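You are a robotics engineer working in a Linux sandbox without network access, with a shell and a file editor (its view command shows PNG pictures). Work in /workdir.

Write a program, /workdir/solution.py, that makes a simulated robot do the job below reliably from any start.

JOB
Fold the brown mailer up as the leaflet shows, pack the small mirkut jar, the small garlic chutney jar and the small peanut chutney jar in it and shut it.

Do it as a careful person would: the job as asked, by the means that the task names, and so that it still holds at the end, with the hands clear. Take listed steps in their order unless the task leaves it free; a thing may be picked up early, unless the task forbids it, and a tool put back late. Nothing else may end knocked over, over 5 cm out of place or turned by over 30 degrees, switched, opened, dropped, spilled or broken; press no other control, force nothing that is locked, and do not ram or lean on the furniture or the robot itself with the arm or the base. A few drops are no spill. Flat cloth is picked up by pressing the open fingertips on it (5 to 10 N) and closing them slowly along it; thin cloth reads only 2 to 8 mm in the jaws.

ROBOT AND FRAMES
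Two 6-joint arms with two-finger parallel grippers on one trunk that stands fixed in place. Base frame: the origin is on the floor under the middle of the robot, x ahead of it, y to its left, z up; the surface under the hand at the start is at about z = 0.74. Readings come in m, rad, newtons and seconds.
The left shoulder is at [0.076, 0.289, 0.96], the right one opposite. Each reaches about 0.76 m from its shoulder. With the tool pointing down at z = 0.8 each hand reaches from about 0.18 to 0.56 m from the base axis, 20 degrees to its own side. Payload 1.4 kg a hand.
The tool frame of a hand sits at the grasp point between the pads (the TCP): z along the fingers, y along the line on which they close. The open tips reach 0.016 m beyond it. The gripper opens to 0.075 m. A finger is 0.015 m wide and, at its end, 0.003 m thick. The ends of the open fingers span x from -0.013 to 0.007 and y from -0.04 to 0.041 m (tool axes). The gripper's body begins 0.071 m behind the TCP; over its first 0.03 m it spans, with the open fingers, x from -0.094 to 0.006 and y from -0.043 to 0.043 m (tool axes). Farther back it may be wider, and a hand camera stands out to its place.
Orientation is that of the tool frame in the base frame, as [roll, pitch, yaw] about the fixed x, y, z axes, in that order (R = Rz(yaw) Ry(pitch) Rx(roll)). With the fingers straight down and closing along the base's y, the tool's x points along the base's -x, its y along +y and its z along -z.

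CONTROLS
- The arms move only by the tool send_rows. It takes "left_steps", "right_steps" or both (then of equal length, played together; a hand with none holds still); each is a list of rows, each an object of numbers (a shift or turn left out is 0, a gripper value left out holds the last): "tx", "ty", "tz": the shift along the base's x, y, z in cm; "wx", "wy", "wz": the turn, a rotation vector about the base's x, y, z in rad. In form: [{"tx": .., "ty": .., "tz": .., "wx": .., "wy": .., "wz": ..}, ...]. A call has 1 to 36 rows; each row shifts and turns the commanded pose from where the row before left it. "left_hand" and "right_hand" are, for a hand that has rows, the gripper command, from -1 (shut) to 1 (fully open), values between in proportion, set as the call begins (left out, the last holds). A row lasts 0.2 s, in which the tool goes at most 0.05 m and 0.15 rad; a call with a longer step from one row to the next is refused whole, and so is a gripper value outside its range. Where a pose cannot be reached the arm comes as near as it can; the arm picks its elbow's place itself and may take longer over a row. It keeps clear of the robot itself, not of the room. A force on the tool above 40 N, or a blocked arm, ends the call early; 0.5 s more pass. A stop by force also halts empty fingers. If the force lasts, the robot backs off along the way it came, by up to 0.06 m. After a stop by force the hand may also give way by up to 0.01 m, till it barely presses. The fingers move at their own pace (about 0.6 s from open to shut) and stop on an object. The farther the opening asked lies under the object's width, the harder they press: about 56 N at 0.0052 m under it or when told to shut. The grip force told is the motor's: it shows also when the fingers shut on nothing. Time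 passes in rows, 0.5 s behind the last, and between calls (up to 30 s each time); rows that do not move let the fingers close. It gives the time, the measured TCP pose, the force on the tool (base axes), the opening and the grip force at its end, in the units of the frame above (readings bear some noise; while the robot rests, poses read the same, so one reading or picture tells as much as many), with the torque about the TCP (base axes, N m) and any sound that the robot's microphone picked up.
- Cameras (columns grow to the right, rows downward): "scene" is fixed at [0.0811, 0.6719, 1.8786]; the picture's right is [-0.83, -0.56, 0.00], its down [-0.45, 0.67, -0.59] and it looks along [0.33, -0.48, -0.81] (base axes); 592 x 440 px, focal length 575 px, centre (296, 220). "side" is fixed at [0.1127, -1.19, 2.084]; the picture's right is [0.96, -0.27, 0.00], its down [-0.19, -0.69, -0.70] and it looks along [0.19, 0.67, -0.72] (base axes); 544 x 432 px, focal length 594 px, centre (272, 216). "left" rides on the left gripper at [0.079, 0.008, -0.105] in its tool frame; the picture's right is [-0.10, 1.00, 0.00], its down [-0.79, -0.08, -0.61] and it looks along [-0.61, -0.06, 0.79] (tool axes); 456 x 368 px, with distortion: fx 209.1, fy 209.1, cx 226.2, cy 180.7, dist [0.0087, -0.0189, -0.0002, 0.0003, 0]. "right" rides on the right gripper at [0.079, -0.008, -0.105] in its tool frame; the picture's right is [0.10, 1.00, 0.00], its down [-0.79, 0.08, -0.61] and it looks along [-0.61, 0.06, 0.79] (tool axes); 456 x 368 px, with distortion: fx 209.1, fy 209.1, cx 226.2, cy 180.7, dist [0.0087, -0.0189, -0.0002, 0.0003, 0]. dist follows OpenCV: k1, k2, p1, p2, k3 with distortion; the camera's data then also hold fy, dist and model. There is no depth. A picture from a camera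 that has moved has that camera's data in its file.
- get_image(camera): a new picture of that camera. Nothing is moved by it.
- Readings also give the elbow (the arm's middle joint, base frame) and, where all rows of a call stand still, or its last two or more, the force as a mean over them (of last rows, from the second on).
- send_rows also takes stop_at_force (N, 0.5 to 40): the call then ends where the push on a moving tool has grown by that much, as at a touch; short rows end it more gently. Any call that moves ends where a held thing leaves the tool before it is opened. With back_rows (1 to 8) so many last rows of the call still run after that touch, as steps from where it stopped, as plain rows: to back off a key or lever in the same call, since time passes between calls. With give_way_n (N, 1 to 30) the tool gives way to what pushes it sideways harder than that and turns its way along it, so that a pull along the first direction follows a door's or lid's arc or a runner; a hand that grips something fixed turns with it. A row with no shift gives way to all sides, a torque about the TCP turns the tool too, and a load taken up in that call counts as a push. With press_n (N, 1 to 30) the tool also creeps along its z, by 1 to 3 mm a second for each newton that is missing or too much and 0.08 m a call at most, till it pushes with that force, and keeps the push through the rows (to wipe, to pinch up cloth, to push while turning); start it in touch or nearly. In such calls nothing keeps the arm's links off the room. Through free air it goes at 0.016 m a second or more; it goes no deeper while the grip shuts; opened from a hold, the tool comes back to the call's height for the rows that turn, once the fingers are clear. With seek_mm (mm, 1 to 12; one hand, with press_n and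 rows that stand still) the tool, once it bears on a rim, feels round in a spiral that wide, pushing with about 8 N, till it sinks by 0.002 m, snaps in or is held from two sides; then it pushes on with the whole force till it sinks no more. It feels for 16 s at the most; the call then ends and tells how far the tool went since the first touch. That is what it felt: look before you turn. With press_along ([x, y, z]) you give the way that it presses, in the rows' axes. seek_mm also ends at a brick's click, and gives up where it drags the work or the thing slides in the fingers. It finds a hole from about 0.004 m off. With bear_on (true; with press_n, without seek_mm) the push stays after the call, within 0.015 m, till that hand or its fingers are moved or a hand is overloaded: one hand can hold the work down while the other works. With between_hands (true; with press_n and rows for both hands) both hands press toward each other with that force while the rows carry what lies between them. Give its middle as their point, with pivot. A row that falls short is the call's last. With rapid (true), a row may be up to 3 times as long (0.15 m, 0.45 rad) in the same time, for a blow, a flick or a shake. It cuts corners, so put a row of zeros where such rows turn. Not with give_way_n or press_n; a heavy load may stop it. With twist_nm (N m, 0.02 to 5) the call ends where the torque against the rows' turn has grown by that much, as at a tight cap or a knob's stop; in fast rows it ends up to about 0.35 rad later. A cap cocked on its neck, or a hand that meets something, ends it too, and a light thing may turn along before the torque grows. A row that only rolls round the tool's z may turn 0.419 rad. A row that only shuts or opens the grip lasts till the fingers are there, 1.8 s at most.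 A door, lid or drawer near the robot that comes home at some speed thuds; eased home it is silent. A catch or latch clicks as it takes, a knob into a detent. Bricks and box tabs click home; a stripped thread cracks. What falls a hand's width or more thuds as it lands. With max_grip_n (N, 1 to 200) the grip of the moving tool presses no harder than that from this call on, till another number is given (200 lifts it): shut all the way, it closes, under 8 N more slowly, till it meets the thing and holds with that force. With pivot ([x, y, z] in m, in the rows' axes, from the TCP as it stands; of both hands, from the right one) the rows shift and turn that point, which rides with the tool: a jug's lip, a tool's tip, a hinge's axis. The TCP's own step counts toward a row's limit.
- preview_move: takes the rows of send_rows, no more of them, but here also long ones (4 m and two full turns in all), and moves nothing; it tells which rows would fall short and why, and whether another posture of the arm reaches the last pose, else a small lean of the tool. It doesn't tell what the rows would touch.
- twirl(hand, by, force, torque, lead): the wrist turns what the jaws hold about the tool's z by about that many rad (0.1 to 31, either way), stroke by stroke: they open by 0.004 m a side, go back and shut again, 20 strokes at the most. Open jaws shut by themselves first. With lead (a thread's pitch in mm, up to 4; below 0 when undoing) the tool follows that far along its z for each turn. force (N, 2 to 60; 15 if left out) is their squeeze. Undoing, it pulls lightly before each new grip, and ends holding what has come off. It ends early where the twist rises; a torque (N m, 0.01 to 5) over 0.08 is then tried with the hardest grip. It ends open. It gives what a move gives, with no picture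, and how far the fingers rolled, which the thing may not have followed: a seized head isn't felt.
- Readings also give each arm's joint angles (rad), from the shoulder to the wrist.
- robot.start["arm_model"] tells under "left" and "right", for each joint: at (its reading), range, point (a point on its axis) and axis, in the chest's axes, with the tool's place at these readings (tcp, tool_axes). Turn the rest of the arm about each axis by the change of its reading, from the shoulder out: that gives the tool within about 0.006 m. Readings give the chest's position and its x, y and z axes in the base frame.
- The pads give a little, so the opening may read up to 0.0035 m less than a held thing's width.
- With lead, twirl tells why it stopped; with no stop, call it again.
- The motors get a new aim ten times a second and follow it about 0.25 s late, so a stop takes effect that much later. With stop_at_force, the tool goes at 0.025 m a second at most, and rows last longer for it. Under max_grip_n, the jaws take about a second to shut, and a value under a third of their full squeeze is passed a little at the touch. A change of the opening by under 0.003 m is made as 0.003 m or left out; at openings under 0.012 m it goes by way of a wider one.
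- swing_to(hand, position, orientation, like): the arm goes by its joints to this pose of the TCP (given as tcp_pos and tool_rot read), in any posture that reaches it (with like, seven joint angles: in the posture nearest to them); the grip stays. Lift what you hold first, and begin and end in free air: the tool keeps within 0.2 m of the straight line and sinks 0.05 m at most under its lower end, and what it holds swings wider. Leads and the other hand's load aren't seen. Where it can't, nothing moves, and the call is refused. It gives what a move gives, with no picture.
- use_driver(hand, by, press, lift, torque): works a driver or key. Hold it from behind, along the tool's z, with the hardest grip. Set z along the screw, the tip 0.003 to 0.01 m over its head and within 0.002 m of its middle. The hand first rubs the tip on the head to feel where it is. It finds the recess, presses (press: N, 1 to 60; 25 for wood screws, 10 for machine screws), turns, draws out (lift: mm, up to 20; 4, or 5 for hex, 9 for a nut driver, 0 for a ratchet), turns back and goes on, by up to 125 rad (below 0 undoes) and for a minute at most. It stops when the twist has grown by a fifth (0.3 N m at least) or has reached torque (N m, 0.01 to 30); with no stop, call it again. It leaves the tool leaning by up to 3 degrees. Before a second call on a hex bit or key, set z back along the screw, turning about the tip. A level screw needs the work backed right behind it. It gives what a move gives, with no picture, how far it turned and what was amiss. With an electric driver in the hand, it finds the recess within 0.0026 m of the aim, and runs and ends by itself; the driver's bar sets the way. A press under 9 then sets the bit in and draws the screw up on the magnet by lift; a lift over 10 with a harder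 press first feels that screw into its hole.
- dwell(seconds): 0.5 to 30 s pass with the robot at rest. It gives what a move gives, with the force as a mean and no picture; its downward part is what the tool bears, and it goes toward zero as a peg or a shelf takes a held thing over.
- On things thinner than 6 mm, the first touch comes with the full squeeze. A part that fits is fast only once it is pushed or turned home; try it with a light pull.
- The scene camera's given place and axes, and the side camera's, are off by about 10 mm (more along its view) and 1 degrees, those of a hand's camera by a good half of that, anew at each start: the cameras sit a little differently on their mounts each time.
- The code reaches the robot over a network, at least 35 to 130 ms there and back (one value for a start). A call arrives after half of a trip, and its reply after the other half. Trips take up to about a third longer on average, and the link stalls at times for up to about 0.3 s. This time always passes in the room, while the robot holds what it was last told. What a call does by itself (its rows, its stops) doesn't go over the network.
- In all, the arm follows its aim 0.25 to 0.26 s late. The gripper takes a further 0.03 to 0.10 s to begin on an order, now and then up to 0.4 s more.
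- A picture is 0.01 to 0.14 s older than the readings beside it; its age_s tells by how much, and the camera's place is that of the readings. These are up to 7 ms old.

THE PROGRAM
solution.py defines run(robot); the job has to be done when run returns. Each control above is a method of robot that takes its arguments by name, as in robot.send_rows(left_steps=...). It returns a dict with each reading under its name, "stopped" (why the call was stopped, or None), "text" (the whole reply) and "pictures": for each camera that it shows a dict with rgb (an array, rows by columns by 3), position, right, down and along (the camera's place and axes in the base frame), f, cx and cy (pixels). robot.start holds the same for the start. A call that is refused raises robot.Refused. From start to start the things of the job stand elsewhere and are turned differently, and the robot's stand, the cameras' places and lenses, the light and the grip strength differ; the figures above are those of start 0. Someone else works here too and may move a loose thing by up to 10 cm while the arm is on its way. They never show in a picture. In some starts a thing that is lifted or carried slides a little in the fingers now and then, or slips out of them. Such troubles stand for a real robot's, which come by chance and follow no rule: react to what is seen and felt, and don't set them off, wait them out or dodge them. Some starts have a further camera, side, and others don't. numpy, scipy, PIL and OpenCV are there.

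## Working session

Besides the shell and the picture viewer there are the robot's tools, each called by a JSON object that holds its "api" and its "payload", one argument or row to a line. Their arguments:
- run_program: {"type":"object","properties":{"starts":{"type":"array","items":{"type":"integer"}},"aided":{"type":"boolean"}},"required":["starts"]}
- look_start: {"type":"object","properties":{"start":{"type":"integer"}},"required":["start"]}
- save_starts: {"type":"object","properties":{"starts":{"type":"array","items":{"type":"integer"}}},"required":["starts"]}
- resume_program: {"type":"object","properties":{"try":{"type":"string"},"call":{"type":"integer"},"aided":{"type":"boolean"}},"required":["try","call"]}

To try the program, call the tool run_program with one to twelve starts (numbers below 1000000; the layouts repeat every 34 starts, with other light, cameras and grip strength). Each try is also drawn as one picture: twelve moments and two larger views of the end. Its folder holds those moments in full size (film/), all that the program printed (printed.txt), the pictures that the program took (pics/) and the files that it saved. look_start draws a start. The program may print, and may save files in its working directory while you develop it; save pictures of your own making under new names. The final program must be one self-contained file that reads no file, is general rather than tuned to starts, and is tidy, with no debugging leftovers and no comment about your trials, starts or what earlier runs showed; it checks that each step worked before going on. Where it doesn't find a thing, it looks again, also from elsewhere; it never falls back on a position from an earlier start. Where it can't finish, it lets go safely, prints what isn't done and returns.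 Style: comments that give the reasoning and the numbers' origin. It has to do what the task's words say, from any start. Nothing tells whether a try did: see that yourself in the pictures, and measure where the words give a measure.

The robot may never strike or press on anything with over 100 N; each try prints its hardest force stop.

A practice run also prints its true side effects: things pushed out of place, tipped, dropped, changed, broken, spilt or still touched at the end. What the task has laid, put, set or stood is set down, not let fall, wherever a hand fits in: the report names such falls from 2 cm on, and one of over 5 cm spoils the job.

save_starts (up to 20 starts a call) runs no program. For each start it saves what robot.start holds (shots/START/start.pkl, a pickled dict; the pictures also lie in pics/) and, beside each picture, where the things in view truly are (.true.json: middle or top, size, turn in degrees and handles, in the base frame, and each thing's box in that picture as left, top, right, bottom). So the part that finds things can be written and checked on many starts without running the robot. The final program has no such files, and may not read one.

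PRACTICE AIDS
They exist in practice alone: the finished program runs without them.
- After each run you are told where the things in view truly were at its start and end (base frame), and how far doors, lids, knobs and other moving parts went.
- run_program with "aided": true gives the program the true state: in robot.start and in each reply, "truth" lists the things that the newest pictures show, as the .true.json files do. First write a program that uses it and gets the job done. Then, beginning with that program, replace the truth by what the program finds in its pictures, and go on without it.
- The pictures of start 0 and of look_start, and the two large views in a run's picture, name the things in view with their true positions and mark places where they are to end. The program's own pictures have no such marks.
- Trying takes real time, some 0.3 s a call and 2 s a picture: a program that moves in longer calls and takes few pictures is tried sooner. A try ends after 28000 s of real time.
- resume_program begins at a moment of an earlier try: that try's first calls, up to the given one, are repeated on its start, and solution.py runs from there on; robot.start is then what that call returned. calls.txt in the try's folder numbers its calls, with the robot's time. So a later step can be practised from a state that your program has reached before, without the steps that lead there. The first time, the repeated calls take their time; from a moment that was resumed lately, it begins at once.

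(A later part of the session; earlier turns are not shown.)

View /workdir/v/all0.png

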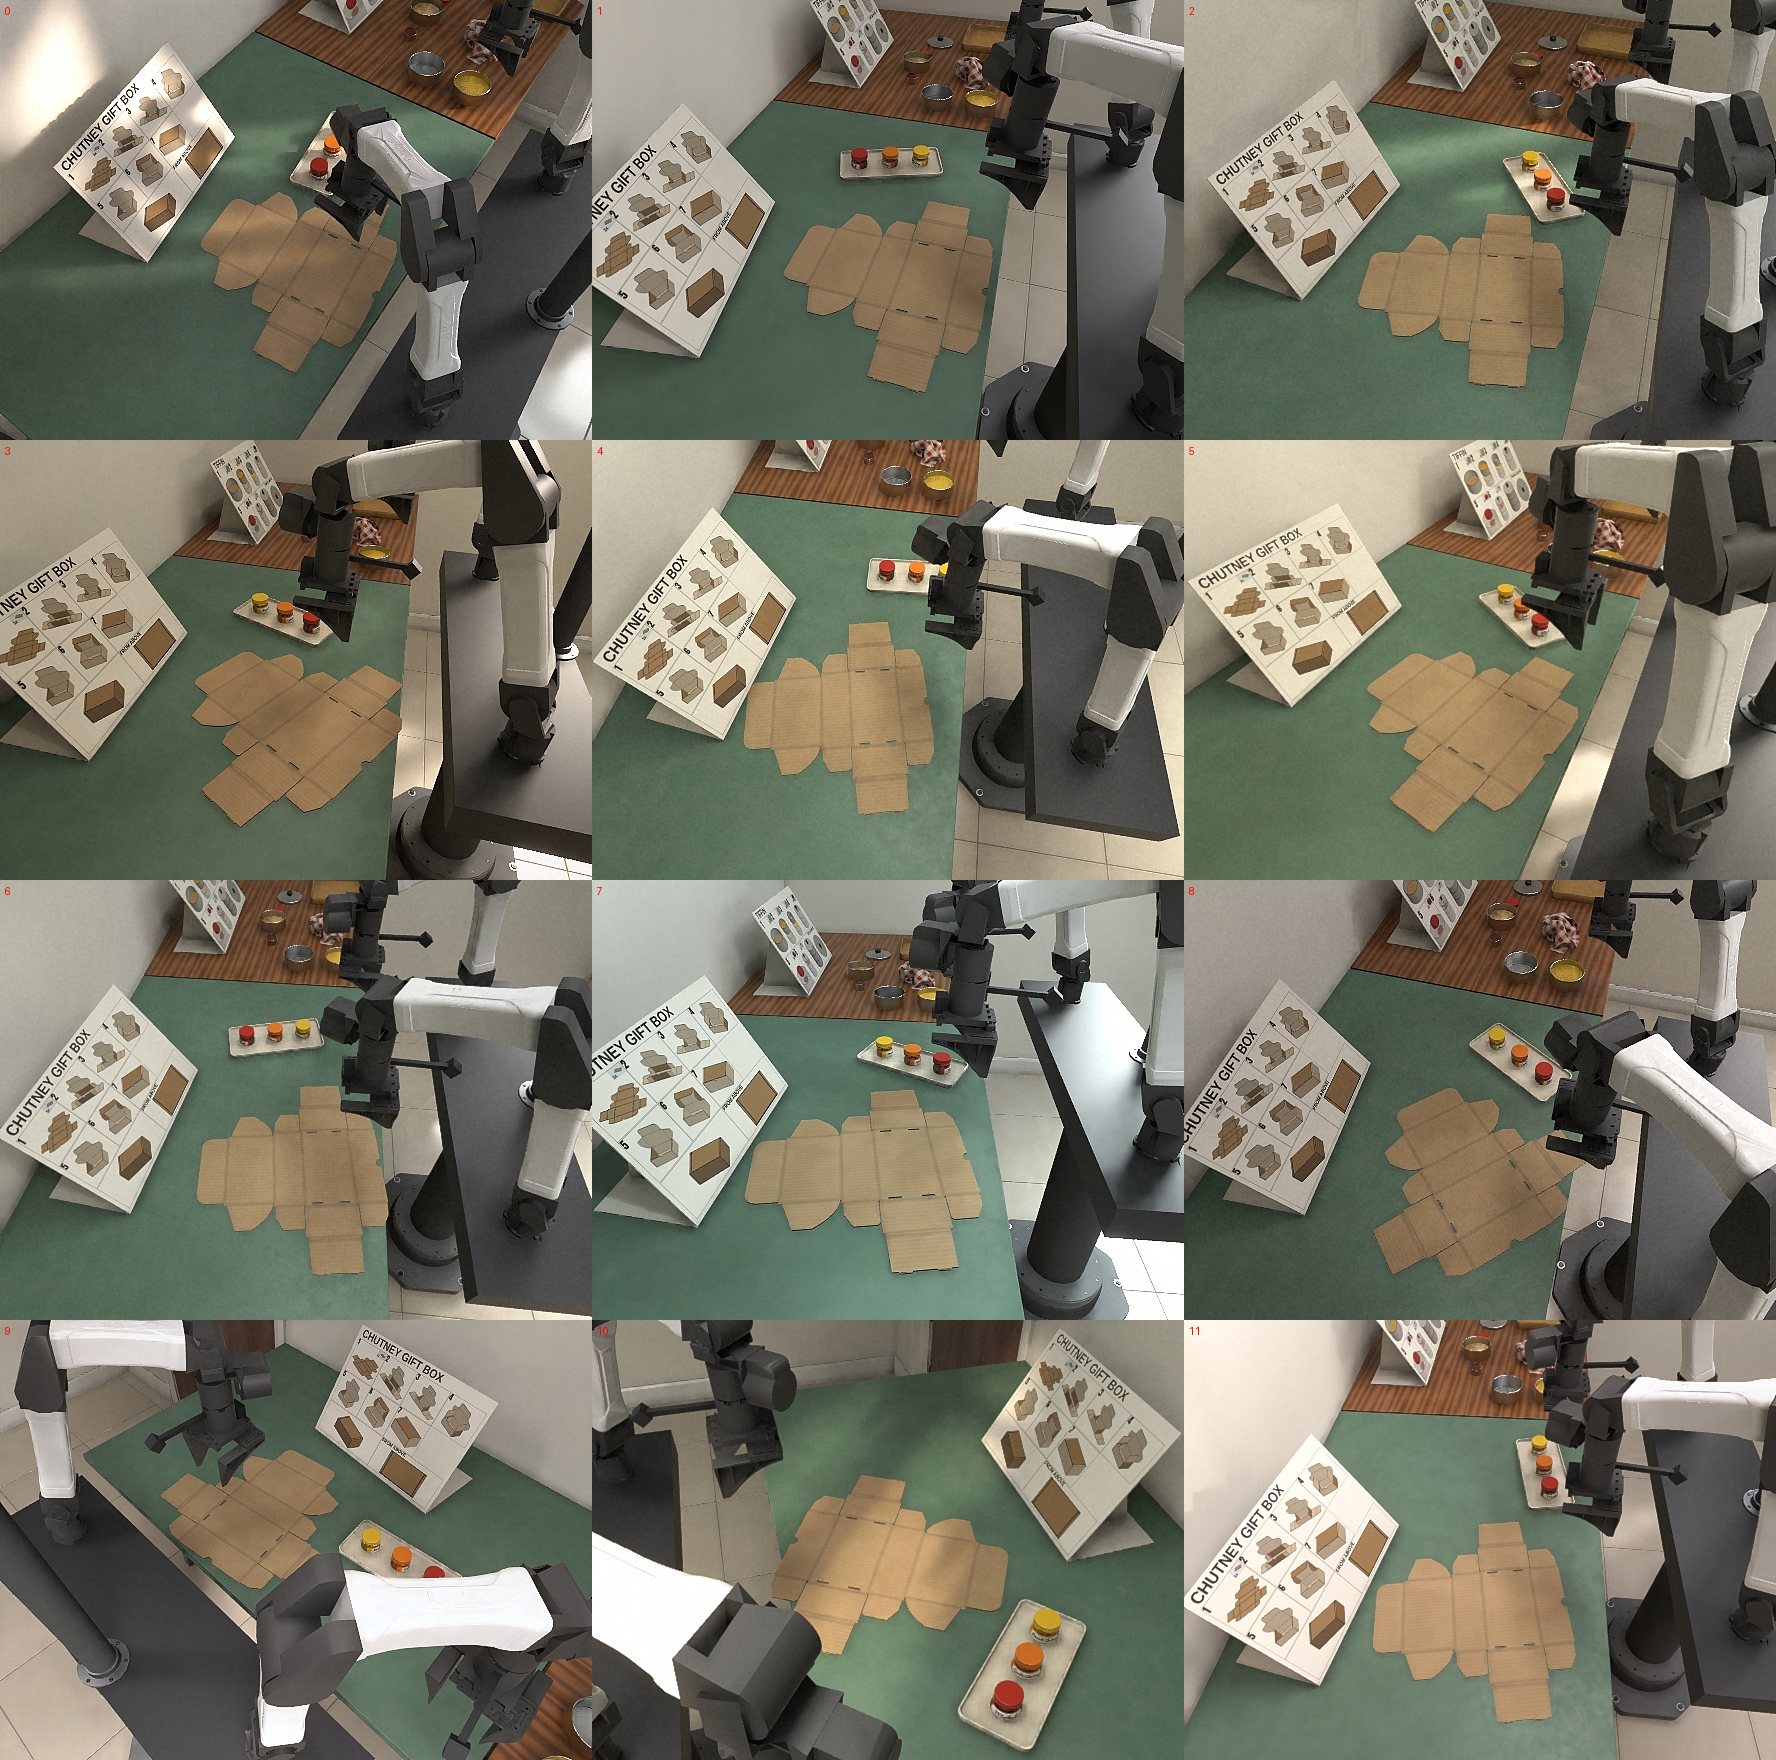

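```bash
cd /workdir; python3 - <<'E'
import json,glob,pickle,numpy as np
P={}
for s in range(34):
    T={}
    for f in glob.glob(f'shots/{s}/pics/*.true.json'):
        for t in json.load(open(f))['things']: T[t['name']]=t
    m=T['brown mailer']; c=np.array(m['centre'])
    # yaw from far pivots
    y=np.radians(m['yaw']+90)
    R=np.array([[np.cos(y),-np.sin(y),0],[np.sin(y),np.cos(y),0],[0,0,1]])
    for n,t in T.items():
        if 'pivot' in t:
            P.setdefault(n,[]).append(np.r_[(t['centre']-c)@R,(t['pivot']-c)@R,np.array(t['axis'])@R,(t['handles'][0]-c)@R if 'handles' in t else [0,0,0],t['shut_open']])
        if n=='brown mailer inside': P.setdefault(n,[]).append(np.r_[(t['top']-c)@R])
        if n=='jar tray' and s==7: print(t)
np.set_printoptions(precision=4,suppress=True,linewidth=200)
for n in P: print(n.ljust(32),np.mean(P[n],0))
E
cat > solution.py <<'E'
import numpy as np
from scipy.spatial.transform import Rotation as Rot
from PIL import Image
def run(robot):
    s=robot.start
    print([t for t in s['truth']] if 'truth' in s else None)
    # look at leaflet
    def pose(p,pitch,yaw):
        R=Rot.from_euler('z',yaw)*Rot.from_euler('y',-pitch)*Rot.from_euler('xyz',[np.pi,0,np.pi])
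        return dict(position=list(p),orientation=list(R.as_euler('xyz')))
    for i,(p,pitch,yaw) in enumerate([((0.66,0.15,0.90),0.5,0.0),((0.70,0.22,0.93),0.6,0.0),((0.70,0.08,0.93),0.6,0.0)]):
        try:
            r=robot.swing_to(hand='left',**pose(p,pitch,yaw))
            print(r['text'])
        except robot.Refused as e: print(e)
        r=robot.get_image(camera='left')
        print(r.keys())
    r=robot.get_image(camera='scene')
E
```

```text
{'name': 'jar tray', 'centre': [0.468, -0.121, 0.747], 'size': [0.27, 0.12, 0.014], 'yaw': -25.0, 'tilt': 0, 'foot_top_z': [0.74, 0.754], 'box': [-4, 96, 97, 227]}
brown mailer inside              [ 0.004  -0.0001  0.002 ]
brown mailer front wall          [-0.0897  0.0001  0.     -0.0564  0.0001  0.      0.0011  0.9993  0.      0.      0.      0.     90.      0.    ]
brown mailer right front ear     [-0.0888 -0.12    0.     -0.0908 -0.0947  0.     -0.9993  0.0011  0.     -0.0848 -0.1393  0.     90.      0.    ]
brown mailer right outer wall    [-0.0001 -0.132   0.     -0.0001 -0.0984  0.     -0.9992  0.0011  0.      0.      0.      0.     90.      0.    ]
brown mailer left front ear      [-0.0885  0.1201  0.     -0.0906  0.095   0.      0.9992 -0.001   0.     -0.0846  0.1394  0.     90.      0.    ]
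brown mailer right wall top      [-0.0002 -0.1689  0.     -0.0002 -0.1654  0.     -0.9993  0.0013  0.      0.      0.      0.     90.      0.    ]
brown mailer back wall           [ 0.0902 -0.0001  0.      0.0565 -0.      0.     -0.0013 -0.9994  0.      0.      0.      0.     90.      0.    ]
brown mailer left outer wall     [ 0.0003  0.1319  0.      0.0002  0.0981  0.      0.9992 -0.001   0.      0.      0.      0.     90.      0.    ]
brown mailer right back ear      [ 0.0885 -0.1201  0.      0.0907 -0.0951  0.     -0.9993  0.0014  0.      0.0846 -0.1395  0.     90.      0.    ]
brown mailer right inner wall    [-0.0003 -0.2051  0.     -0.0002 -0.1721  0.     -0.9993  0.0013  0.     -0.0003 -0.2304  0.     90.      0.    ]
brown mailer left wall top       [ 0.0002  0.1688  0.      0.0002  0.1651  0.      0.9987 -0.0005  0.      0.      0.      0.     90.      0.    ]
brown mailer left inner wall     [ 0.0001  0.2047  0.      0.0002  0.172   0.      0.9992  0.0002  0.      0.0002  0.2302  0.     90.      0.    ]
brown mailer right lid wing      [ 0.178  -0.1126  0.      0.1765 -0.0877  0.     -0.9983  0.0038  0.      0.1888 -0.1376  0.     90.      0.    ]
brown mailer lid                 [ 0.1782 -0.0003  0.      0.1235 -0.      0.     -0.0034 -0.9987  0.      0.      0.      0.     90.      0.    ]
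brown mailer left back ear       [ 0.0888  0.1199  0.      0.0908  0.0946  0.      0.9995  0.0001  0.      0.0851  0.1392  0.     90.      0.    ]
```

{"api": "run_program", "payload": {
  "starts": [0],
  "aided": true
}}

```text
start 0: the program ran to its end; ended at 1 s after 7 calls; force stops 0; side effects: none; picture: runs/003_start0/film.png
truly, at the start (base frame, m): brown mailer middle [0.384, 0.118, 0.741], turned -84.0 degrees; small mirkut jar middle [0.551, -0.104, 0.766], turned -152.0 degrees; brown mailer inside top [0.388, 0.118, 0.743], turned -84.0 degrees; small garlic chutney jar middle [0.563, -0.185, 0.766], turned -152.0 degrees; small peanut chutney jar middle [0.575, -0.266, 0.766], turned -152.0 degrees; brown mailer front wall middle [0.295, 0.108, 0.741], turned to 0.0 degrees (shut 90.0, open 0.0); brown mailer right front ear middle [0.309, -0.011, 0.741], turned to -0.0 degrees (shut 90.0, open 0.0); brown mailer right outer wall middle [0.398, -0.014, 0.741], turned to -0.0 degrees (shut 90.0, open 0.0); brown mailer left front ear middle [0.283, 0.228, 0.741], turned to -0.0 degrees (shut 90.0, open 0.0); brown mailer right wall top middle [0.402, -0.05, 0.741], turned to 0.0 degrees (shut 90.0, open 0.0); brown mailer back wall middle [0.474, 0.127, 0.741], turned to -0.0 degrees (shut 90.0, open 0.0); brown mailer left outer wall middle [0.37, 0.249, 0.741], turned to -0.0 degrees (shut 90.0, open 0.0); brown mailer right back ear middle [0.485, 0.008, 0.741], turned to 0.0 degrees (shut 90.0, open 0.0); rice tin middle [0.365, -0.585, 0.762], turned -90.0 degrees; brown mailer right inner wall middle [0.406, -0.086, 0.741], turned to 0.0 degrees (shut 90.0, open 0.0); brown mailer left wall top middle [0.366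, 0.286, 0.741], turned to 0.0 degrees (shut 90.0, open 0.0)
truly, at the end (base frame, m): brown mailer middle [0.384, 0.118, 0.741], turned -84.0 degrees; small mirkut jar middle [0.551, -0.104, 0.766], turned -152.0 degrees; brown mailer inside top [0.388, 0.118, 0.743], turned -84.0 degrees; small garlic chutney jar middle [0.563, -0.185, 0.766], turned -152.0 degrees; small peanut chutney jar middle [0.575, -0.266, 0.766], turned -152.0 degrees; brown mailer front wall middle [0.295, 0.108, 0.741], turned to 0.0 degrees (shut 90.0, open 0.0); brown mailer right front ear middle [0.309, -0.011, 0.741], turned to -0.0 degrees (shut 90.0, open 0.0); brown mailer right outer wall middle [0.398, -0.014, 0.741], turned to -0.0 degrees (shut 90.0, open 0.0); brown mailer left front ear middle [0.283, 0.228, 0.741], turned to -0.0 degrees (shut 90.0, open 0.0); brown mailer right wall top middle [0.402, -0.05, 0.741], turned to 0.0 degrees (shut 90.0, open 0.0); brown mailer back wall middle [0.474, 0.127, 0.741], turned to -0.0 degrees (shut 90.0, open 0.0); brown mailer left outer wall middle [0.37, 0.249, 0.741], turned to -0.0 degrees (shut 90.0, open 0.0); brown mailer right back ear middle [0.485, 0.008, 0.741], turned to 0.0 degrees (shut 90.0, open 0.0); rice tin middle [0.365, -0.585, 0.762], turned -90.0 degrees; brown mailer right inner wall middle [0.406, -0.086, 0.741], turned to 0.0 degrees (shut 90.0, open 0.0); brown mailer left wall top middle [0.366, 0.286, 0.741], turned to 0.0 degrees (shut 90.0, open 0.0)
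truly, parts that move: brown mailer front wall turns from 90 (shut) to 0 (open) degrees: 0 at the start, 0 to 0 on the way, 0 at the end; brown mailer right front ear turns from 90 (shut) to 0 (open) degrees: -0 at the start, -0 to -0 on the way, -0 at the end; brown mailer right outer wall turns from 90 (shut) to 0 (open) degrees: -0 at the start, -0 to -0 on the way, -0 at the end; brown mailer left front ear turns from 90 (shut) to 0 (open) degrees: -0 at the start, -0 to -0 on the way, -0 at the end; brown mailer right wall top turns from 90 (shut) to 0 (open) degrees: 0 at the start, 0 to 0 on the way, 0 at the end; brown mailer back wall turns from 90 (shut) to 0 (open) degrees: -0 at the start, -0 to -0 on the way, -0 at the end; brown mailer left outer wall turns from 90 (shut) to 0 (open) degrees: -0 at the start, -0 to -0 on the way, -0 at the end; brown mailer right back ear turns from 90 (shut) to 0 (open) degrees: 0 at the start, 0 to 0 on the way, 0 at the end
 [0.744, 0.788]}, {'name': 'brown mailer front wall', 'centre': [0.295, 0.108, 0.741], 'moves': 'turns', 'axis': [-0.11, 0.99, 0.0], 'pivot': [0.328, 0.112, 0.741], 'now': 0.0, 'shut_open': [90.0, 0.0]}, {'name': 'brown mailer right front ear', 'centre': [0.309, -0.011, 0.741], 'handles': [[0.315, -0.03, 0.741]], 'moves': 'turns', 'axis': [-0.99, -0.11, 0.0], 'pivot': [0.304, 0.014, 0.741], 'now': -0.0, 'shut_open': [90.0, 0.0]}, {'name': 'brown mailer right outer wall', 'centre': [0.398, -0.014, 0.741], 'moves': 'turns', 'axis': [-0.99, -0.11, 0.0], 'pivot': [0.395, 0.02, 0.741], 'now': -0.0, 'shut_open': [90.0, 0.0]}, {'name': 'brown mailer left front ear', 'centre': [0.283, 0.228, 0.741], 'handles': [[0.285, 0.247, 0.741]], 'moves': 'turns', 'axis': [0.99, 0.11, 0.0], 'pivot': [0.284, 0.202, 0.741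], 'now': -0.0, 'shut_open': [90.0, 0.0]}, {'name': 'brown mailer right wall top', 'centre': [0.402, -0.05, 0.741], 'moves': 'turns', 'axis': [-0.99, -0.11, 0.0], 'pivot': [0.402, -0.047, 0.741], 'now': 0.0, 'shut_open': [90.0, 0.0]}, {'name': 'brown mailer back wall', 'centre': [0.474, 0.127, 0.741], 'moves': 'turns', 'axis': [0.11, -0.99, 0.0], 'pivot': [0.44, 0.124, 0.741], 'now': -0.0, 'shut_open': [90.0, 0.0]}, {'name': 'brown mailer left outer wall', 'centre': [0.37, 0.249, 0.741], 'moves': 'turns', 'axis': [0.99, 0.11, 0.0], 'pivot': [0.374, 0.215, 0.741], 'now': -0.0, 'shut_open': [90.0, 0.0]}, {'name': 'brown mailer right back ear', 'centre': [0.485, 0.008, 0.741], 'handles': [[0.483, -0.012, 0.741]], 'moves': 'turns', 'axis': [-0.99, -0.11, 0.0], 'pivot': [0.484, 0.033, 0.741], 'now': 0.0, 'shut_open': [90.0, 0.0]}, {'name': 'rice tin', 'centre': [0.365, -0.585, 0.762], 'size': [0.1, 0.1, 0.045], 'yaw': -90.0, 'tilt': 0, 'foot_top_z': [0.74, 0.785]}, {'name': 'brown mailer right inner wall', 'centre': [0.406, -0.086, 0.741], 'handles': [[0.409, -0.111, 0.741]], 'moves': 'turns', 'axis': [-0.99, -0.11, 0.0], 'pivot': [0.402, -0.053, 0.741], 'now': 0.0, 'shut_open': [90.0, 0.0]}, {'name': 'brown mailer left wall top', 'centre': [0.366, 0.286, 0.741], 'moves': 'turns', 'axis': [0.99, 0.11, 0.0], 'pivot': [0.366, 0.282, 0.741], 'now': 0.0, 'shut_open': [90.0, 0.0]}]
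it found no way there; nothing moved
dict_keys(['stopped', 'text', 'taken', 'truth', 'pictures'])
it found no way there; nothing moved
dict_keys(['stopped', 'text', 'taken', 'truth', 'pictures'])
it found no way there; nothing moved
dict_keys(['stopped', 'text', 'taken', 'truth', 'pictures'])
```

```bash
cd /workdir; ls -R runs | head -30; cat runs/003_start0/calls.txt; cat > tools/kin.py <<'E'
import numpy as np, pickle
from scipy.spatial.transform import Rotation as Rot
def rv(v): return Rot.from_rotvec(v).as_matrix()
def axrot(a,t):
    K=np.array([[0,-a[2],a[1]],[a[2],0,-a[0]],[-a[1],a[0],0]])
    return np.eye(3)+np.sin(t)*K+(1-np.cos(t))*K@K
class Arm:
    def __init__(s,start,side):
        m=start['arm_model'][side]; k=[0,1,3,4,5,6]
        s.q0=np.array(m['at'])[k]; s.rng=np.array(m['range'])[k]
        c=np.array(start['chest position'])
        s.pt=np.array(m['point'])[k]+c; s.ax=np.array(m['axis'])[k]; s.ax/=np.linalg.norm(s.ax,axis=1)[:,None]
        s.tcp=np.array(m['tcp'])+c; s.R=Rot.from_matrix(np.array(m['tool_axes']).T).as_matrix()
    def fk(s,q,full=False):
        R=np.eye(3);t=np.zeros(3);P=[];A=[]
        for i in range(6):
            P.append(R@s.pt[i]+t);A.append(R@s.ax[i])
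            Ri=axrot(s.ax[i],q[i]-s.q0[i]); t=t+R@(s.pt[i]-Ri@s.pt[i]); R=R@Ri
        p=R@s.tcp+t
        if full: return p,R@s.R,np.array(P),np.array(A)
        return p,R@s.R
    def ik(s,p,R,q=None,n=60):
        q=(s.q0 if q is None else q).copy()
        for _ in range(n):
            pp,RR,P,A=s.fk(q,True)
            e=np.r_[p-pp,0.2*Rot.from_matrix(R@RR.T).as_rotvec()]
            if np.linalg.norm(e)<1e-5: break
            J=np.vstack([np.cross(A,pp-P).T,0.2*A.T])
            dq=J.T@np.linalg.solve(J@J.T+1e-4*np.eye(6),e)
            dq*=min(1,0.4/np.abs(dq).max())
            q=np.clip(q+dq,s.rng[:,0],s.rng[:,1])
        return q,np.linalg.norm(e)
DOWN=np.diag([-1.,1,-1])
def ori(yaw,pitch=0,roll=0): return axrot([0,0,1],yaw)@axrot([0,1,0],-pitch)@axrot([1,0,0],roll)@DOWN
if __name__=='__main__':
    np.set_printoptions(precision=3,suppress=True,linewidth=200)
    st=pickle.load(open('shots/0/start.pkl','rb'))
    for side in ['left','right']:
        a=Arm(st,side)
        p,R,P,A=a.fk(np.zeros(6),True); print(side,p,'\n',R,'\n',P,'\n',A)
    a=Arm(st,'left')
    print(a.ik(np.array([0.66,0.15,0.9]),ori(0,0.5)))
    for pitch in [-0.6,-0.3,0,0.3,0.6,1.0,1.4]:
        ok=[r for r in np.arange(0.05,0.85,0.01) if a.ik(np.array([0.06+r,0.3,0.76]),ori(0,pitch))[1]<1e-3]
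        print(pitch,min(ok),max(ok))
E
python3 tools/kin.py
```

```text
runs:
003_start0

runs/003_start0:
calls.txt
film
film.png
pics
printed.txt
solution.py

runs/003_start0/film:
00_0s.png
01_0s.png
02_0s.png
03_1s.png
04_1s.png
05_1s.png
06_1s.png
07_1s.png
08_1s.png
09_1s.png
10_1s.png
11_1s.png

runs/003_start0/pics:
000_left.json
000_left.png
000_right.json
000_right.png
1 0.2 s get_image
2 0.3 s get_image
3 0.5 s get_image
4 0.6 s get_image
left [0.064 0.133 1.543] 
 [[ 1. -0.  0.]
 [ 0. -0. -1.]
 [ 0.  1. -0.]] 
 [[ 0.06   0.3    0.919]
 [ 0.08   0.3    0.96 ]
 [ 0.08   0.3    1.224]
 [ 0.02   0.3    1.469]
 [-0.02   0.3    1.543]
 [ 0.02   0.264  1.543]] 
 [[ 0.  0. -1.]
 [-0.  1.  0.]
 [-0.  1. -0.]
 [-0.  1. -0.]
 [-1. -0.  0.]
 [-0.  1.  0.]]
right [ 0.064 -0.134  1.543] 
 [[ 1. -0. -0.]
 [ 0.  0.  1.]
 [-0. -1.  0.]] 
 [[ 0.06  -0.3    0.919]
 [ 0.08  -0.3    0.96 ]
 [ 0.08  -0.3    1.224]
 [ 0.02  -0.3    1.469]
 [-0.019 -0.3    1.543]
 [ 0.02  -0.265  1.543]] 
 [[ 0.  0.  1.]
 [-0.  1.  0.]
 [-0.  1. -0.]
 [-0.  1. -0.]
 [ 1.  0. -0.]
 [-0.  1.  0.]]
(array([0.262, 1.353, 0.035, 1.234, 1.695, 0.228]), np.float64(0.030542045884224333))
-0.6 0.05 0.33
-0.3 0.05 0.4100000000000001
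0 0.060000000000000005 0.49000000000000005
0.3 0.13 0.5600000000000002
0.6 0.21000000000000002 0.6300000000000001
1.0 0.29000000000000004 0.7100000000000002
1.4 0.5100000000000001 0.7500000000000002
```

```bash
cd /workdir; cat > solution.py <<'E'
import numpy as np, os, time
from scipy.spatial.transform import Rotation as Rot
from PIL import Image
def run(robot):
    s=robot.start
    print(os.getcwd(), [a for a in dir(robot) if not a.startswith('_')])
    t=time.time()
    r=robot.send_rows(left_steps=[dict(tx=3.0,tz=0.0,wy=-0.075)]*8+[{}]*2)
    print(time.time()-t, r.keys(), list(r['pictures']), r['text'])
    for i in range(3):
        r=robot.send_rows(left_steps=[{}]*2)
        print(time.time()-t,r['left_tcp_pos'],r['left_tool_rot'],r['t'])
    r=robot.get_image(camera='left'); print(time.time()-t,r['text'],r['taken'])
    Image.fromarray(r['pictures']['left']['rgb']).save('a.png')
    r=robot.send_rows(left_steps=[dict(tx=1.5,ty=0.5,tz=-0.2,wy=-0.075)]*8+[{}]*2)
    print(r['text'])
    r=robot.get_image(camera='left')
    Image.fromarray(r['pictures']['left']['rgb']).save('b.png')
    r=robot.preview_move(left_steps=[dict(tx=30)])
    print(r)
    print([t['name'] for t in robot.get_image(camera='scene')['truth']])
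    print(time.time()-t)
    print([t['name'] for t in robot.get_image(camera='side')['truth']])
    print(time.time()-t)
E
```

```text
(no output)
```

{"api": "run_program", "payload": {
  "starts": [0],
  "aided": true
}}

```text
start 0: the program ran to its end; ended at 9 s after 10 calls; force stops 0; side effects: none; picture: runs/004_start0/film.png
truly, at the start (base frame, m): brown mailer middle [0.384, 0.118, 0.741], turned -84.0 degrees; small mirkut jar middle [0.551, -0.104, 0.766], turned -152.0 degrees; brown mailer inside top [0.388, 0.118, 0.743], turned -84.0 degrees; small garlic chutney jar middle [0.563, -0.185, 0.766], turned -152.0 degrees; small peanut chutney jar middle [0.575, -0.266, 0.766], turned -152.0 degrees; brown mailer front wall middle [0.295, 0.108, 0.741], turned to 0.0 degrees (shut 90.0, open 0.0); brown mailer right front ear middle [0.309, -0.011, 0.741], turned to -0.0 degrees (shut 90.0, open 0.0); brown mailer right outer wall middle [0.398, -0.014, 0.741], turned to -0.0 degrees (shut 90.0, open 0.0); brown mailer left front ear middle [0.283, 0.228, 0.741], turned to -0.0 degrees (shut 90.0, open 0.0); brown mailer right wall top middle [0.402, -0.05, 0.741], turned to 0.0 degrees (shut 90.0, open 0.0); brown mailer back wall middle [0.474, 0.127, 0.741], turned to -0.0 degrees (shut 90.0, open 0.0); brown mailer left outer wall middle [0.37, 0.249, 0.741], turned to -0.0 degrees (shut 90.0, open 0.0); brown mailer right back ear middle [0.485, 0.008, 0.741], turned to 0.0 degrees (shut 90.0, open 0.0); rice tin middle [0.365, -0.585, 0.762], turned -90.0 degrees; brown mailer right inner wall middle [0.406, -0.086, 0.741], turned to 0.0 degrees (shut 90.0, open 0.0); brown mailer left wall top middle [0.366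, 0.286, 0.741], turned to 0.0 degrees (shut 90.0, open 0.0)
truly, at the end (base frame, m): brown mailer middle [0.384, 0.118, 0.741], turned -84.0 degrees; small mirkut jar middle [0.551, -0.104, 0.766], turned -152.0 degrees; brown mailer inside top [0.388, 0.118, 0.743], turned -84.0 degrees; small garlic chutney jar middle [0.563, -0.185, 0.766], turned -152.0 degrees; small peanut chutney jar middle [0.575, -0.266, 0.766], turned -152.0 degrees; brown mailer tuck flap middle [0.646, 0.146, 0.741], turned to -0.0 degrees (shut 90.0, open 0.0); leaflet middle [0.863, 0.138, 0.873], turned -80.0 degrees; brown mailer lid middle [0.562, 0.137, 0.741], turned to -0.0 degrees (shut 90.0, open 0.0); brown mailer right lid wing middle [0.573, 0.025, 0.741], turned to 0.0 degrees (shut 90.0, open 0.0); brown mailer left lid wing middle [0.55, 0.248, 0.741], turned to 0.0 degrees (shut 90.0, open 0.0); rice tin middle [0.365, -0.585, 0.762], turned -90.0 degrees; brown mailer back wall middle [0.474, 0.127, 0.741], turned to -0.0 degrees (shut 90.0, open 0.0); brown mailer right back ear middle [0.485, 0.008, 0.741], turned to 0.0 degrees (shut 90.0, open 0.0); brown mailer left back ear middle [0.459, 0.246, 0.741], turned to 0.0 degrees (shut 90.0, open 0.0); top lunch tin middle [0.505, -0.585, 0.762], turned -90.0 degrees; brown mailer right outer wall middle [0.398, -0.014, 0.741], turned to -0.0 degrees (shut 90.0, open 0.0)
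truly, parts that move: brown mailer front wall turns from 90 (shut) to 0 (open) degrees: 0 at the start, 0 to 0 on the way, 0 at the end; brown mailer right front ear turns from 90 (shut) to 0 (open) degrees: -0 at the start, -0 to -0 on the way, -0 at the end; brown mailer right outer wall turns from 90 (shut) to 0 (open) degrees: -0 at the start, -0 to -0 on the way, -0 at the end; brown mailer left front ear turns from 90 (shut) to 0 (open) degrees: -0 at the start, -0 to -0 on the way, -0 at the end; brown mailer right wall top turns from 90 (shut) to 0 (open) degrees: 0 at the start, 0 to 0 on the way, 0 at the end; brown mailer back wall turns from 90 (shut) to 0 (open) degrees: -0 at the start, -0 to -0 on the way, -0 at the end; brown mailer left outer wall turns from 90 (shut) to 0 (open) degrees: -0 at the start, -0 to -0 on the way, -0 at the end; brown mailer right back ear turns from 90 (shut) to 0 (open) degrees: 0 at the start, 0 to 0 on the way, 0 at the end
41], 'moves': 'turns', 'axis': [0.11, -0.99, 0.0], 'pivot': [0.507, 0.131, 0.741], 'now': -0.0, 'shut_open': [90.0, 0.0]}, {'name': 'brown mailer right lid wing', 'centre': [0.573, 0.025, 0.741], 'handles': [[0.587, 0.002, 0.741]], 'moves': 'turns', 'axis': [-0.99, -0.11, 0.0], 'pivot': [0.569, 0.05, 0.741], 'now': 0.0, 'shut_open': [90.0, 0.0]}, {'name': 'brown mailer left lid wing', 'centre': [0.55, 0.248, 0.741], 'handles': [[0.558, 0.274, 0.741]], 'moves': 'turns', 'axis': [0.99, 0.11, 0.0], 'pivot': [0.551, 0.223, 0.741], 'now': 0.0, 'shut_open': [90.0, 0.0]}, {'name': 'rice tin', 'centre': [0.365, -0.585, 0.762], 'size': [0.1, 0.1, 0.045], 'yaw': -90.0, 'tilt': 0, 'foot_top_z': [0.74, 0.785]}, {'name': 'brown mailer back wall', 'centre': [0.474, 0.127, 0.741], 'moves': 'turns', 'axis': [0.11, -0.99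, 0.0], 'pivot': [0.44, 0.124, 0.741], 'now': -0.0, 'shut_open': [90.0, 0.0]}, {'name': 'brown mailer right back ear', 'centre': [0.485, 0.008, 0.741], 'handles': [[0.483, -0.012, 0.741]], 'moves': 'turns', 'axis': [-0.99, -0.11, 0.0], 'pivot': [0.484, 0.033, 0.741], 'now': 0.0, 'shut_open': [90.0, 0.0]}, {'name': 'brown mailer left back ear', 'centre': [0.459, 0.246, 0.741], 'handles': [[0.453, 0.265, 0.741]], 'moves': 'turns', 'axis': [0.99, 0.11, 0.0], 'pivot': [0.464, 0.222, 0.741], 'now': 0.0, 'shut_open': [90.0, 0.0]}, {'name': 'top lunch tin', 'centre': [0.505, -0.585, 0.762], 'size': [0.1, 0.1, 0.045], 'yaw': -90.0, 'tilt': 0, 'foot_top_z': [0.74, 0.785]}, {'name': 'brown mailer right outer wall', 'centre': [0.398, -0.014, 0.741], 'moves': 'turns', 'axis': [-0.99, -0.11, 0.0], 'pivot': [0.395, 0.02, 0.741], 'now': -0.0, 'shut_open': [90.0, 0.0]}], 'pictures': {}}
['brown mailer', 'small mirkut jar', 'brown mailer inside', 'small garlic chutney jar', 'small peanut chutney jar', 'brown mailer tuck flap', 'leaflet', 'brown mailer lid', 'brown mailer right lid wing', 'brown mailer left lid wing', 'rice tin', 'brown mailer back wall', 'brown mailer right back ear', 'brown mailer left back ear', 'top lunch tin', 'brown mailer right outer wall']
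6.383188486099243
['brown mailer', 'small mirkut jar', 'brown mailer inside', 'small garlic chutney jar', 'small peanut chutney jar', 'brown mailer tuck flap', 'leaflet', 'brown mailer lid', 'brown mailer right lid wing', 'brown mailer left lid wing', 'rice tin', 'brown mailer back wall', 'brown mailer right back ear', 'brown mailer left back ear', 'top lunch tin', 'brown mailer right outer wall']
6.79612922668457
```

```bash
cd /workdir; cut -c1-700 runs/004_start0/printed.txt | head -70; ls runs/004_start0 runs/004_start0/pics; cat runs/004_start0/calls.txt
```

```text
/workdir/runs/004_start0 ['Refused', 'start']
1.477855920791626 dict_keys(['stopped', 'text', 't', 'left_tcp_pos', 'left_tool_rot', 'left_ft_force', 'left_mean force', 'left_moment', 'left_finger_gap', 'left_finger_force', 'left_joint angles', 'left_elbow', 'right_tcp_pos', 'right_tool_rot', 'right_ft_force', 'right_mean force', 'right_moment', 'right_finger_gap', 'right_finger_force', 'right_joint angles', 'right_elbow', "left joints allow a turn about the tool's z of", 'chest position', 'chest axes', 'truth', 'pictures']) [] t: 2.6
left_tcp_pos: [0.5595, 0.0898, 0.9548]
left_tool_rot: [3.131, 0.578, -3.14]
left_ft_force: [-10.4, 6.6, -4.0]
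left_mean force: [-6.85, 3.21, -2.28]
left_moment: [-0.03, -0.02, -0.06]
left_finger_gap: 0.075
left_finger_force: 0.1
left_joint angles: [0.443, 0.784, 0.0, 0.89, 0.941, 1.819, 0.38]
left_elbow: [0.2459, 0.2109, 1.1468]
right_tcp_pos: [0.251, -0.4781, 0.9918]
right_tool_rot: [-3.126, 0.002, 3.14]
right_ft_force: [0.2, -0.1, -0.4]
right_mean force: [0.13, -0.12, 0.25]
right_moment: [0.02, 0.02, 0.01]
right_finger_gap: 0.075
right_finger_force: 0.0
right_joint angles: [-0.642, 0.077, 0.0, 1.7, 1.354, 1.583, -0.641]
right_elbow: [0.0919, -0.324, 1.2229]
left joints allow a turn about the tool's z of: [2.443, -1.571]
chest position: [-0.0, -0.0002, 0.9599]
chest axes: [[1.0, 0.0, 0.0], [0.0, 1.0, 0.0], [0.0, 0.0, 1.0]]
2.0439682006835938 [0.5599, 0.091, 0.955] [3.131, 0.579, -3.138] 3.6
2.607924461364746 [0.56, 0.091, 0.955] [3.131, 0.579, -3.138] 4.6
3.1718149185180664 [0.56, 0.0911, 0.955] [3.131, 0.579, -3.138] 5.6
3.6864731311798096 taken 
t: 8.4
left_tcp_pos: [0.6795, 0.1306, 0.941]
left_tool_rot: [-3.141, 1.194, -3.127]
left_ft_force: [1.0, -0.1, 1.1]
left_mean force: [-0.2, -0.42, 2.17]
left_moment: [-0.01, 0.06, -0.02]
left_finger_gap: 0.075
left_finger_force: 0.1
left_joint angles: [0.342, 0.764, 0.0, 1.363, -0.159, 1.902, 0.136]
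left_elbow: [0.251, 0.232, 1.1499]
right_tcp_pos: [0.2511, -0.4781, 0.9918]
right_tool_rot: [-3.126, 0.002, 3.14]
right_ft_force: [-0.9, -0.1, -0.1]
right_mean force: [0.1, 0.4, -0.04]
right_moment: [-0.01, -0.01, -0.04]
right_finger_gap: 0.075
right_finger_force: 0.0
right_joint angles: [-0.642, 0.077, 0.0, 1.7, 1.354, 1.583, -0.641]
right_elbow: [0.0919, -0.324, 1.2229]
left joints allow a turn about the tool's z of: [2.094, -1.92]
chest position: [-0.0, -0.0002, 0.9599]
chest axes: [[1.0, 0.0, 0.0], [0.0, 1.0, 0.0], [0.0, 0.0, 1.0]]
{'stopped': None, 'text': 'left hand would fall short: row 1 (row 1: the arm is stretched; short by 0.215 m and 0.0 rad; no clear posture reaches the last pose from here)', 'left hand would fall short': 'row 1 (row 1: the arm is stretched; short by 0.215 m and 0.0 rad; no clear posture reaches the last pose from here)', 'truth': [{'name': 'brown mailer', 'centre': [0.384, 0.118, 0.741], 'size': [0.196, 0.113, 0.003], 'yaw': -84.0, 'tilt': 0, 'foot_top_z': [0.74, 0.743]}, {'name': 'small mirkut jar', 'centre': [0.551, -0.104, 0.766], 'size': [0.047, 0.047, 0.044], 'yaw': -152.0, 'tilt': 0, 'foot_top_z': [0.744, 0.788]}, {'name': 'brown mailer inside', 'top': [0.388, 0.118, 0.743], 'size': [0.
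['brown mailer', 'small mirkut jar', 'brown mailer inside', 'small garlic chutney jar', 'small peanut chutney jar', 'brown mailer tuck flap', 'leaflet', 'brown mailer lid', 'brown mailer right lid wing', 'brown mailer left lid wing', 'rice tin', 'brown mailer back wall', 'brown mailer right back ear', 'brown mailer left back ear', 'top lunch tin', 'brown mailer right outer wall']
6.383188486099243
['brown mailer', 'small mirkut jar', 'brown mailer inside', 'small garlic chutney jar', 'small peanut chutney jar', 'brown mailer tuck flap', 'leaflet', 'brown mailer lid', 'brown mailer right lid wing', 'brown mailer left lid wing', 'rice tin', 'brown mailer back wall', 'brown mailer right back ear', 'brown mailer left back ear', 'top lunch tin', 'brown mailer right outer wall']
6.79612922668457
runs/004_start0:
a.png
b.png
calls.txt
film
film.png
pics
printed.txt
solution.py

runs/004_start0/pics:
000_left.json
000_left.png
000_right.json
000_right.png
000_scene.json
000_scene.png
000_side.json
000_side.png
006_left.json
006_left.png
008_left.json
008_left.png
010_scene.json
010_scene.png
011_side.json
011_side.png
1 2.6 s send_rows
2 3.6 s send_rows
3 4.6 s send_rows
4 5.6 s send_rows
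5 5.7 s get_image
6 8.4 s send_rows
7 8.5 s get_image
8 8.7 s preview_move
9 8.8 s get_image
10 8.8 s get_image
```

View /workdir/runs/004_start0/film.png

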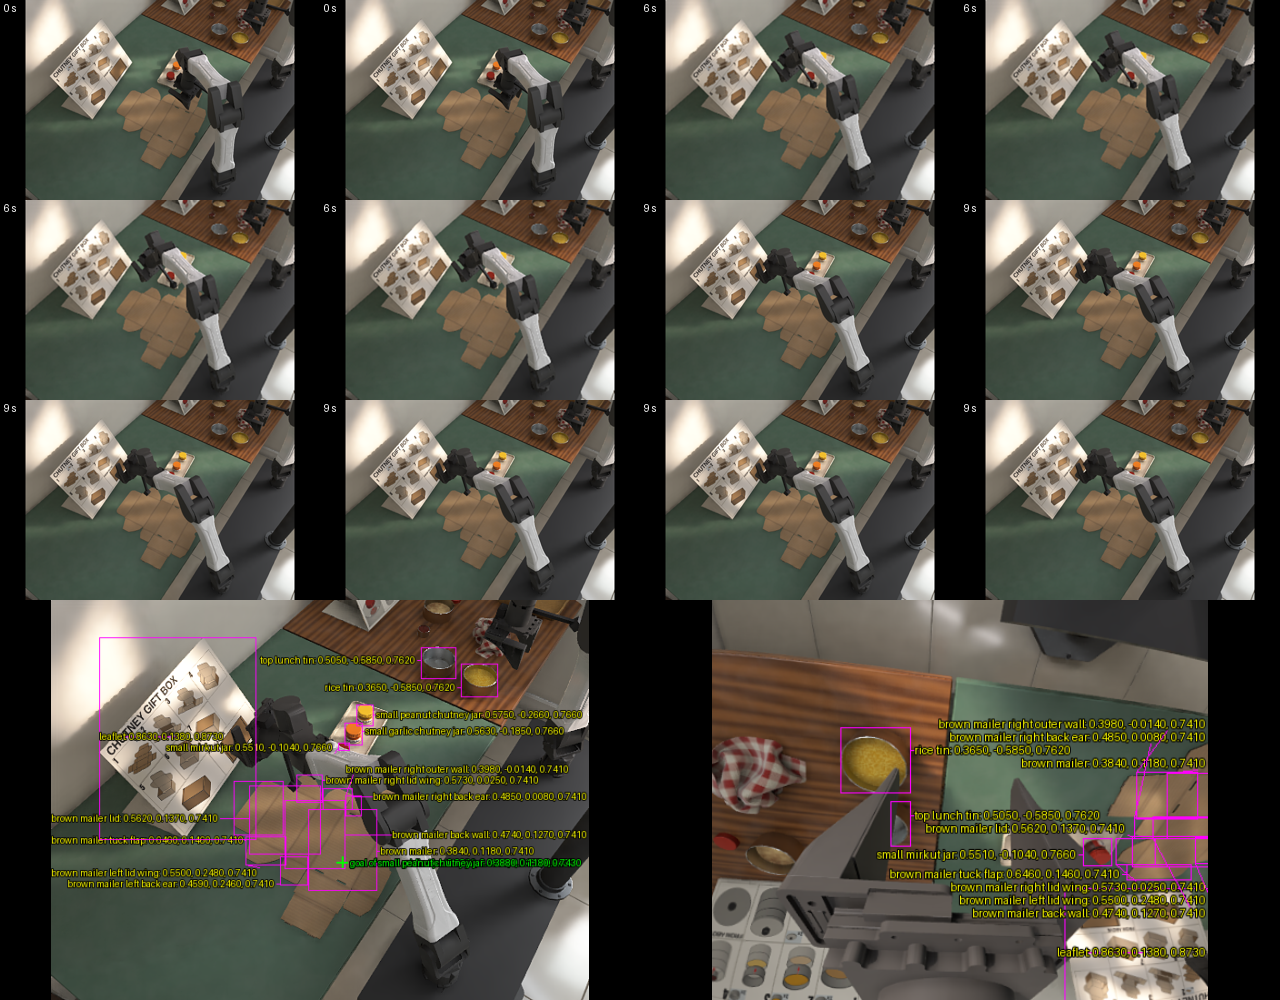

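```bash
cd /workdir; python3 - <<'E'
from PIL import Image
a=Image.open('runs/004_start0/a.png').rotate(180);b=Image.open('runs/004_start0/b.png').rotate(180)
W=Image.new('RGB',(456*4,368*2)); W.paste(a.resize((912,736),Image.LANCZOS),(0,0)); W.paste(b.resize((912,736),Image.LANCZOS),(912,0)); W.save('v/t.png')
# rectify leaflet from many scene pictures
import cv2,numpy as np
im=cv2.imread('shots/7/pics/000_scene.png')
im=cv2.imread('shots/11/pics/000_scene.png')
cv2.imwrite('v/t2.png',cv2.resize(im[100:380,0:230],None,fx=4,fy=4,interpolation=cv2.INTER_CUBIC))
E
```

```text
(no output)
```

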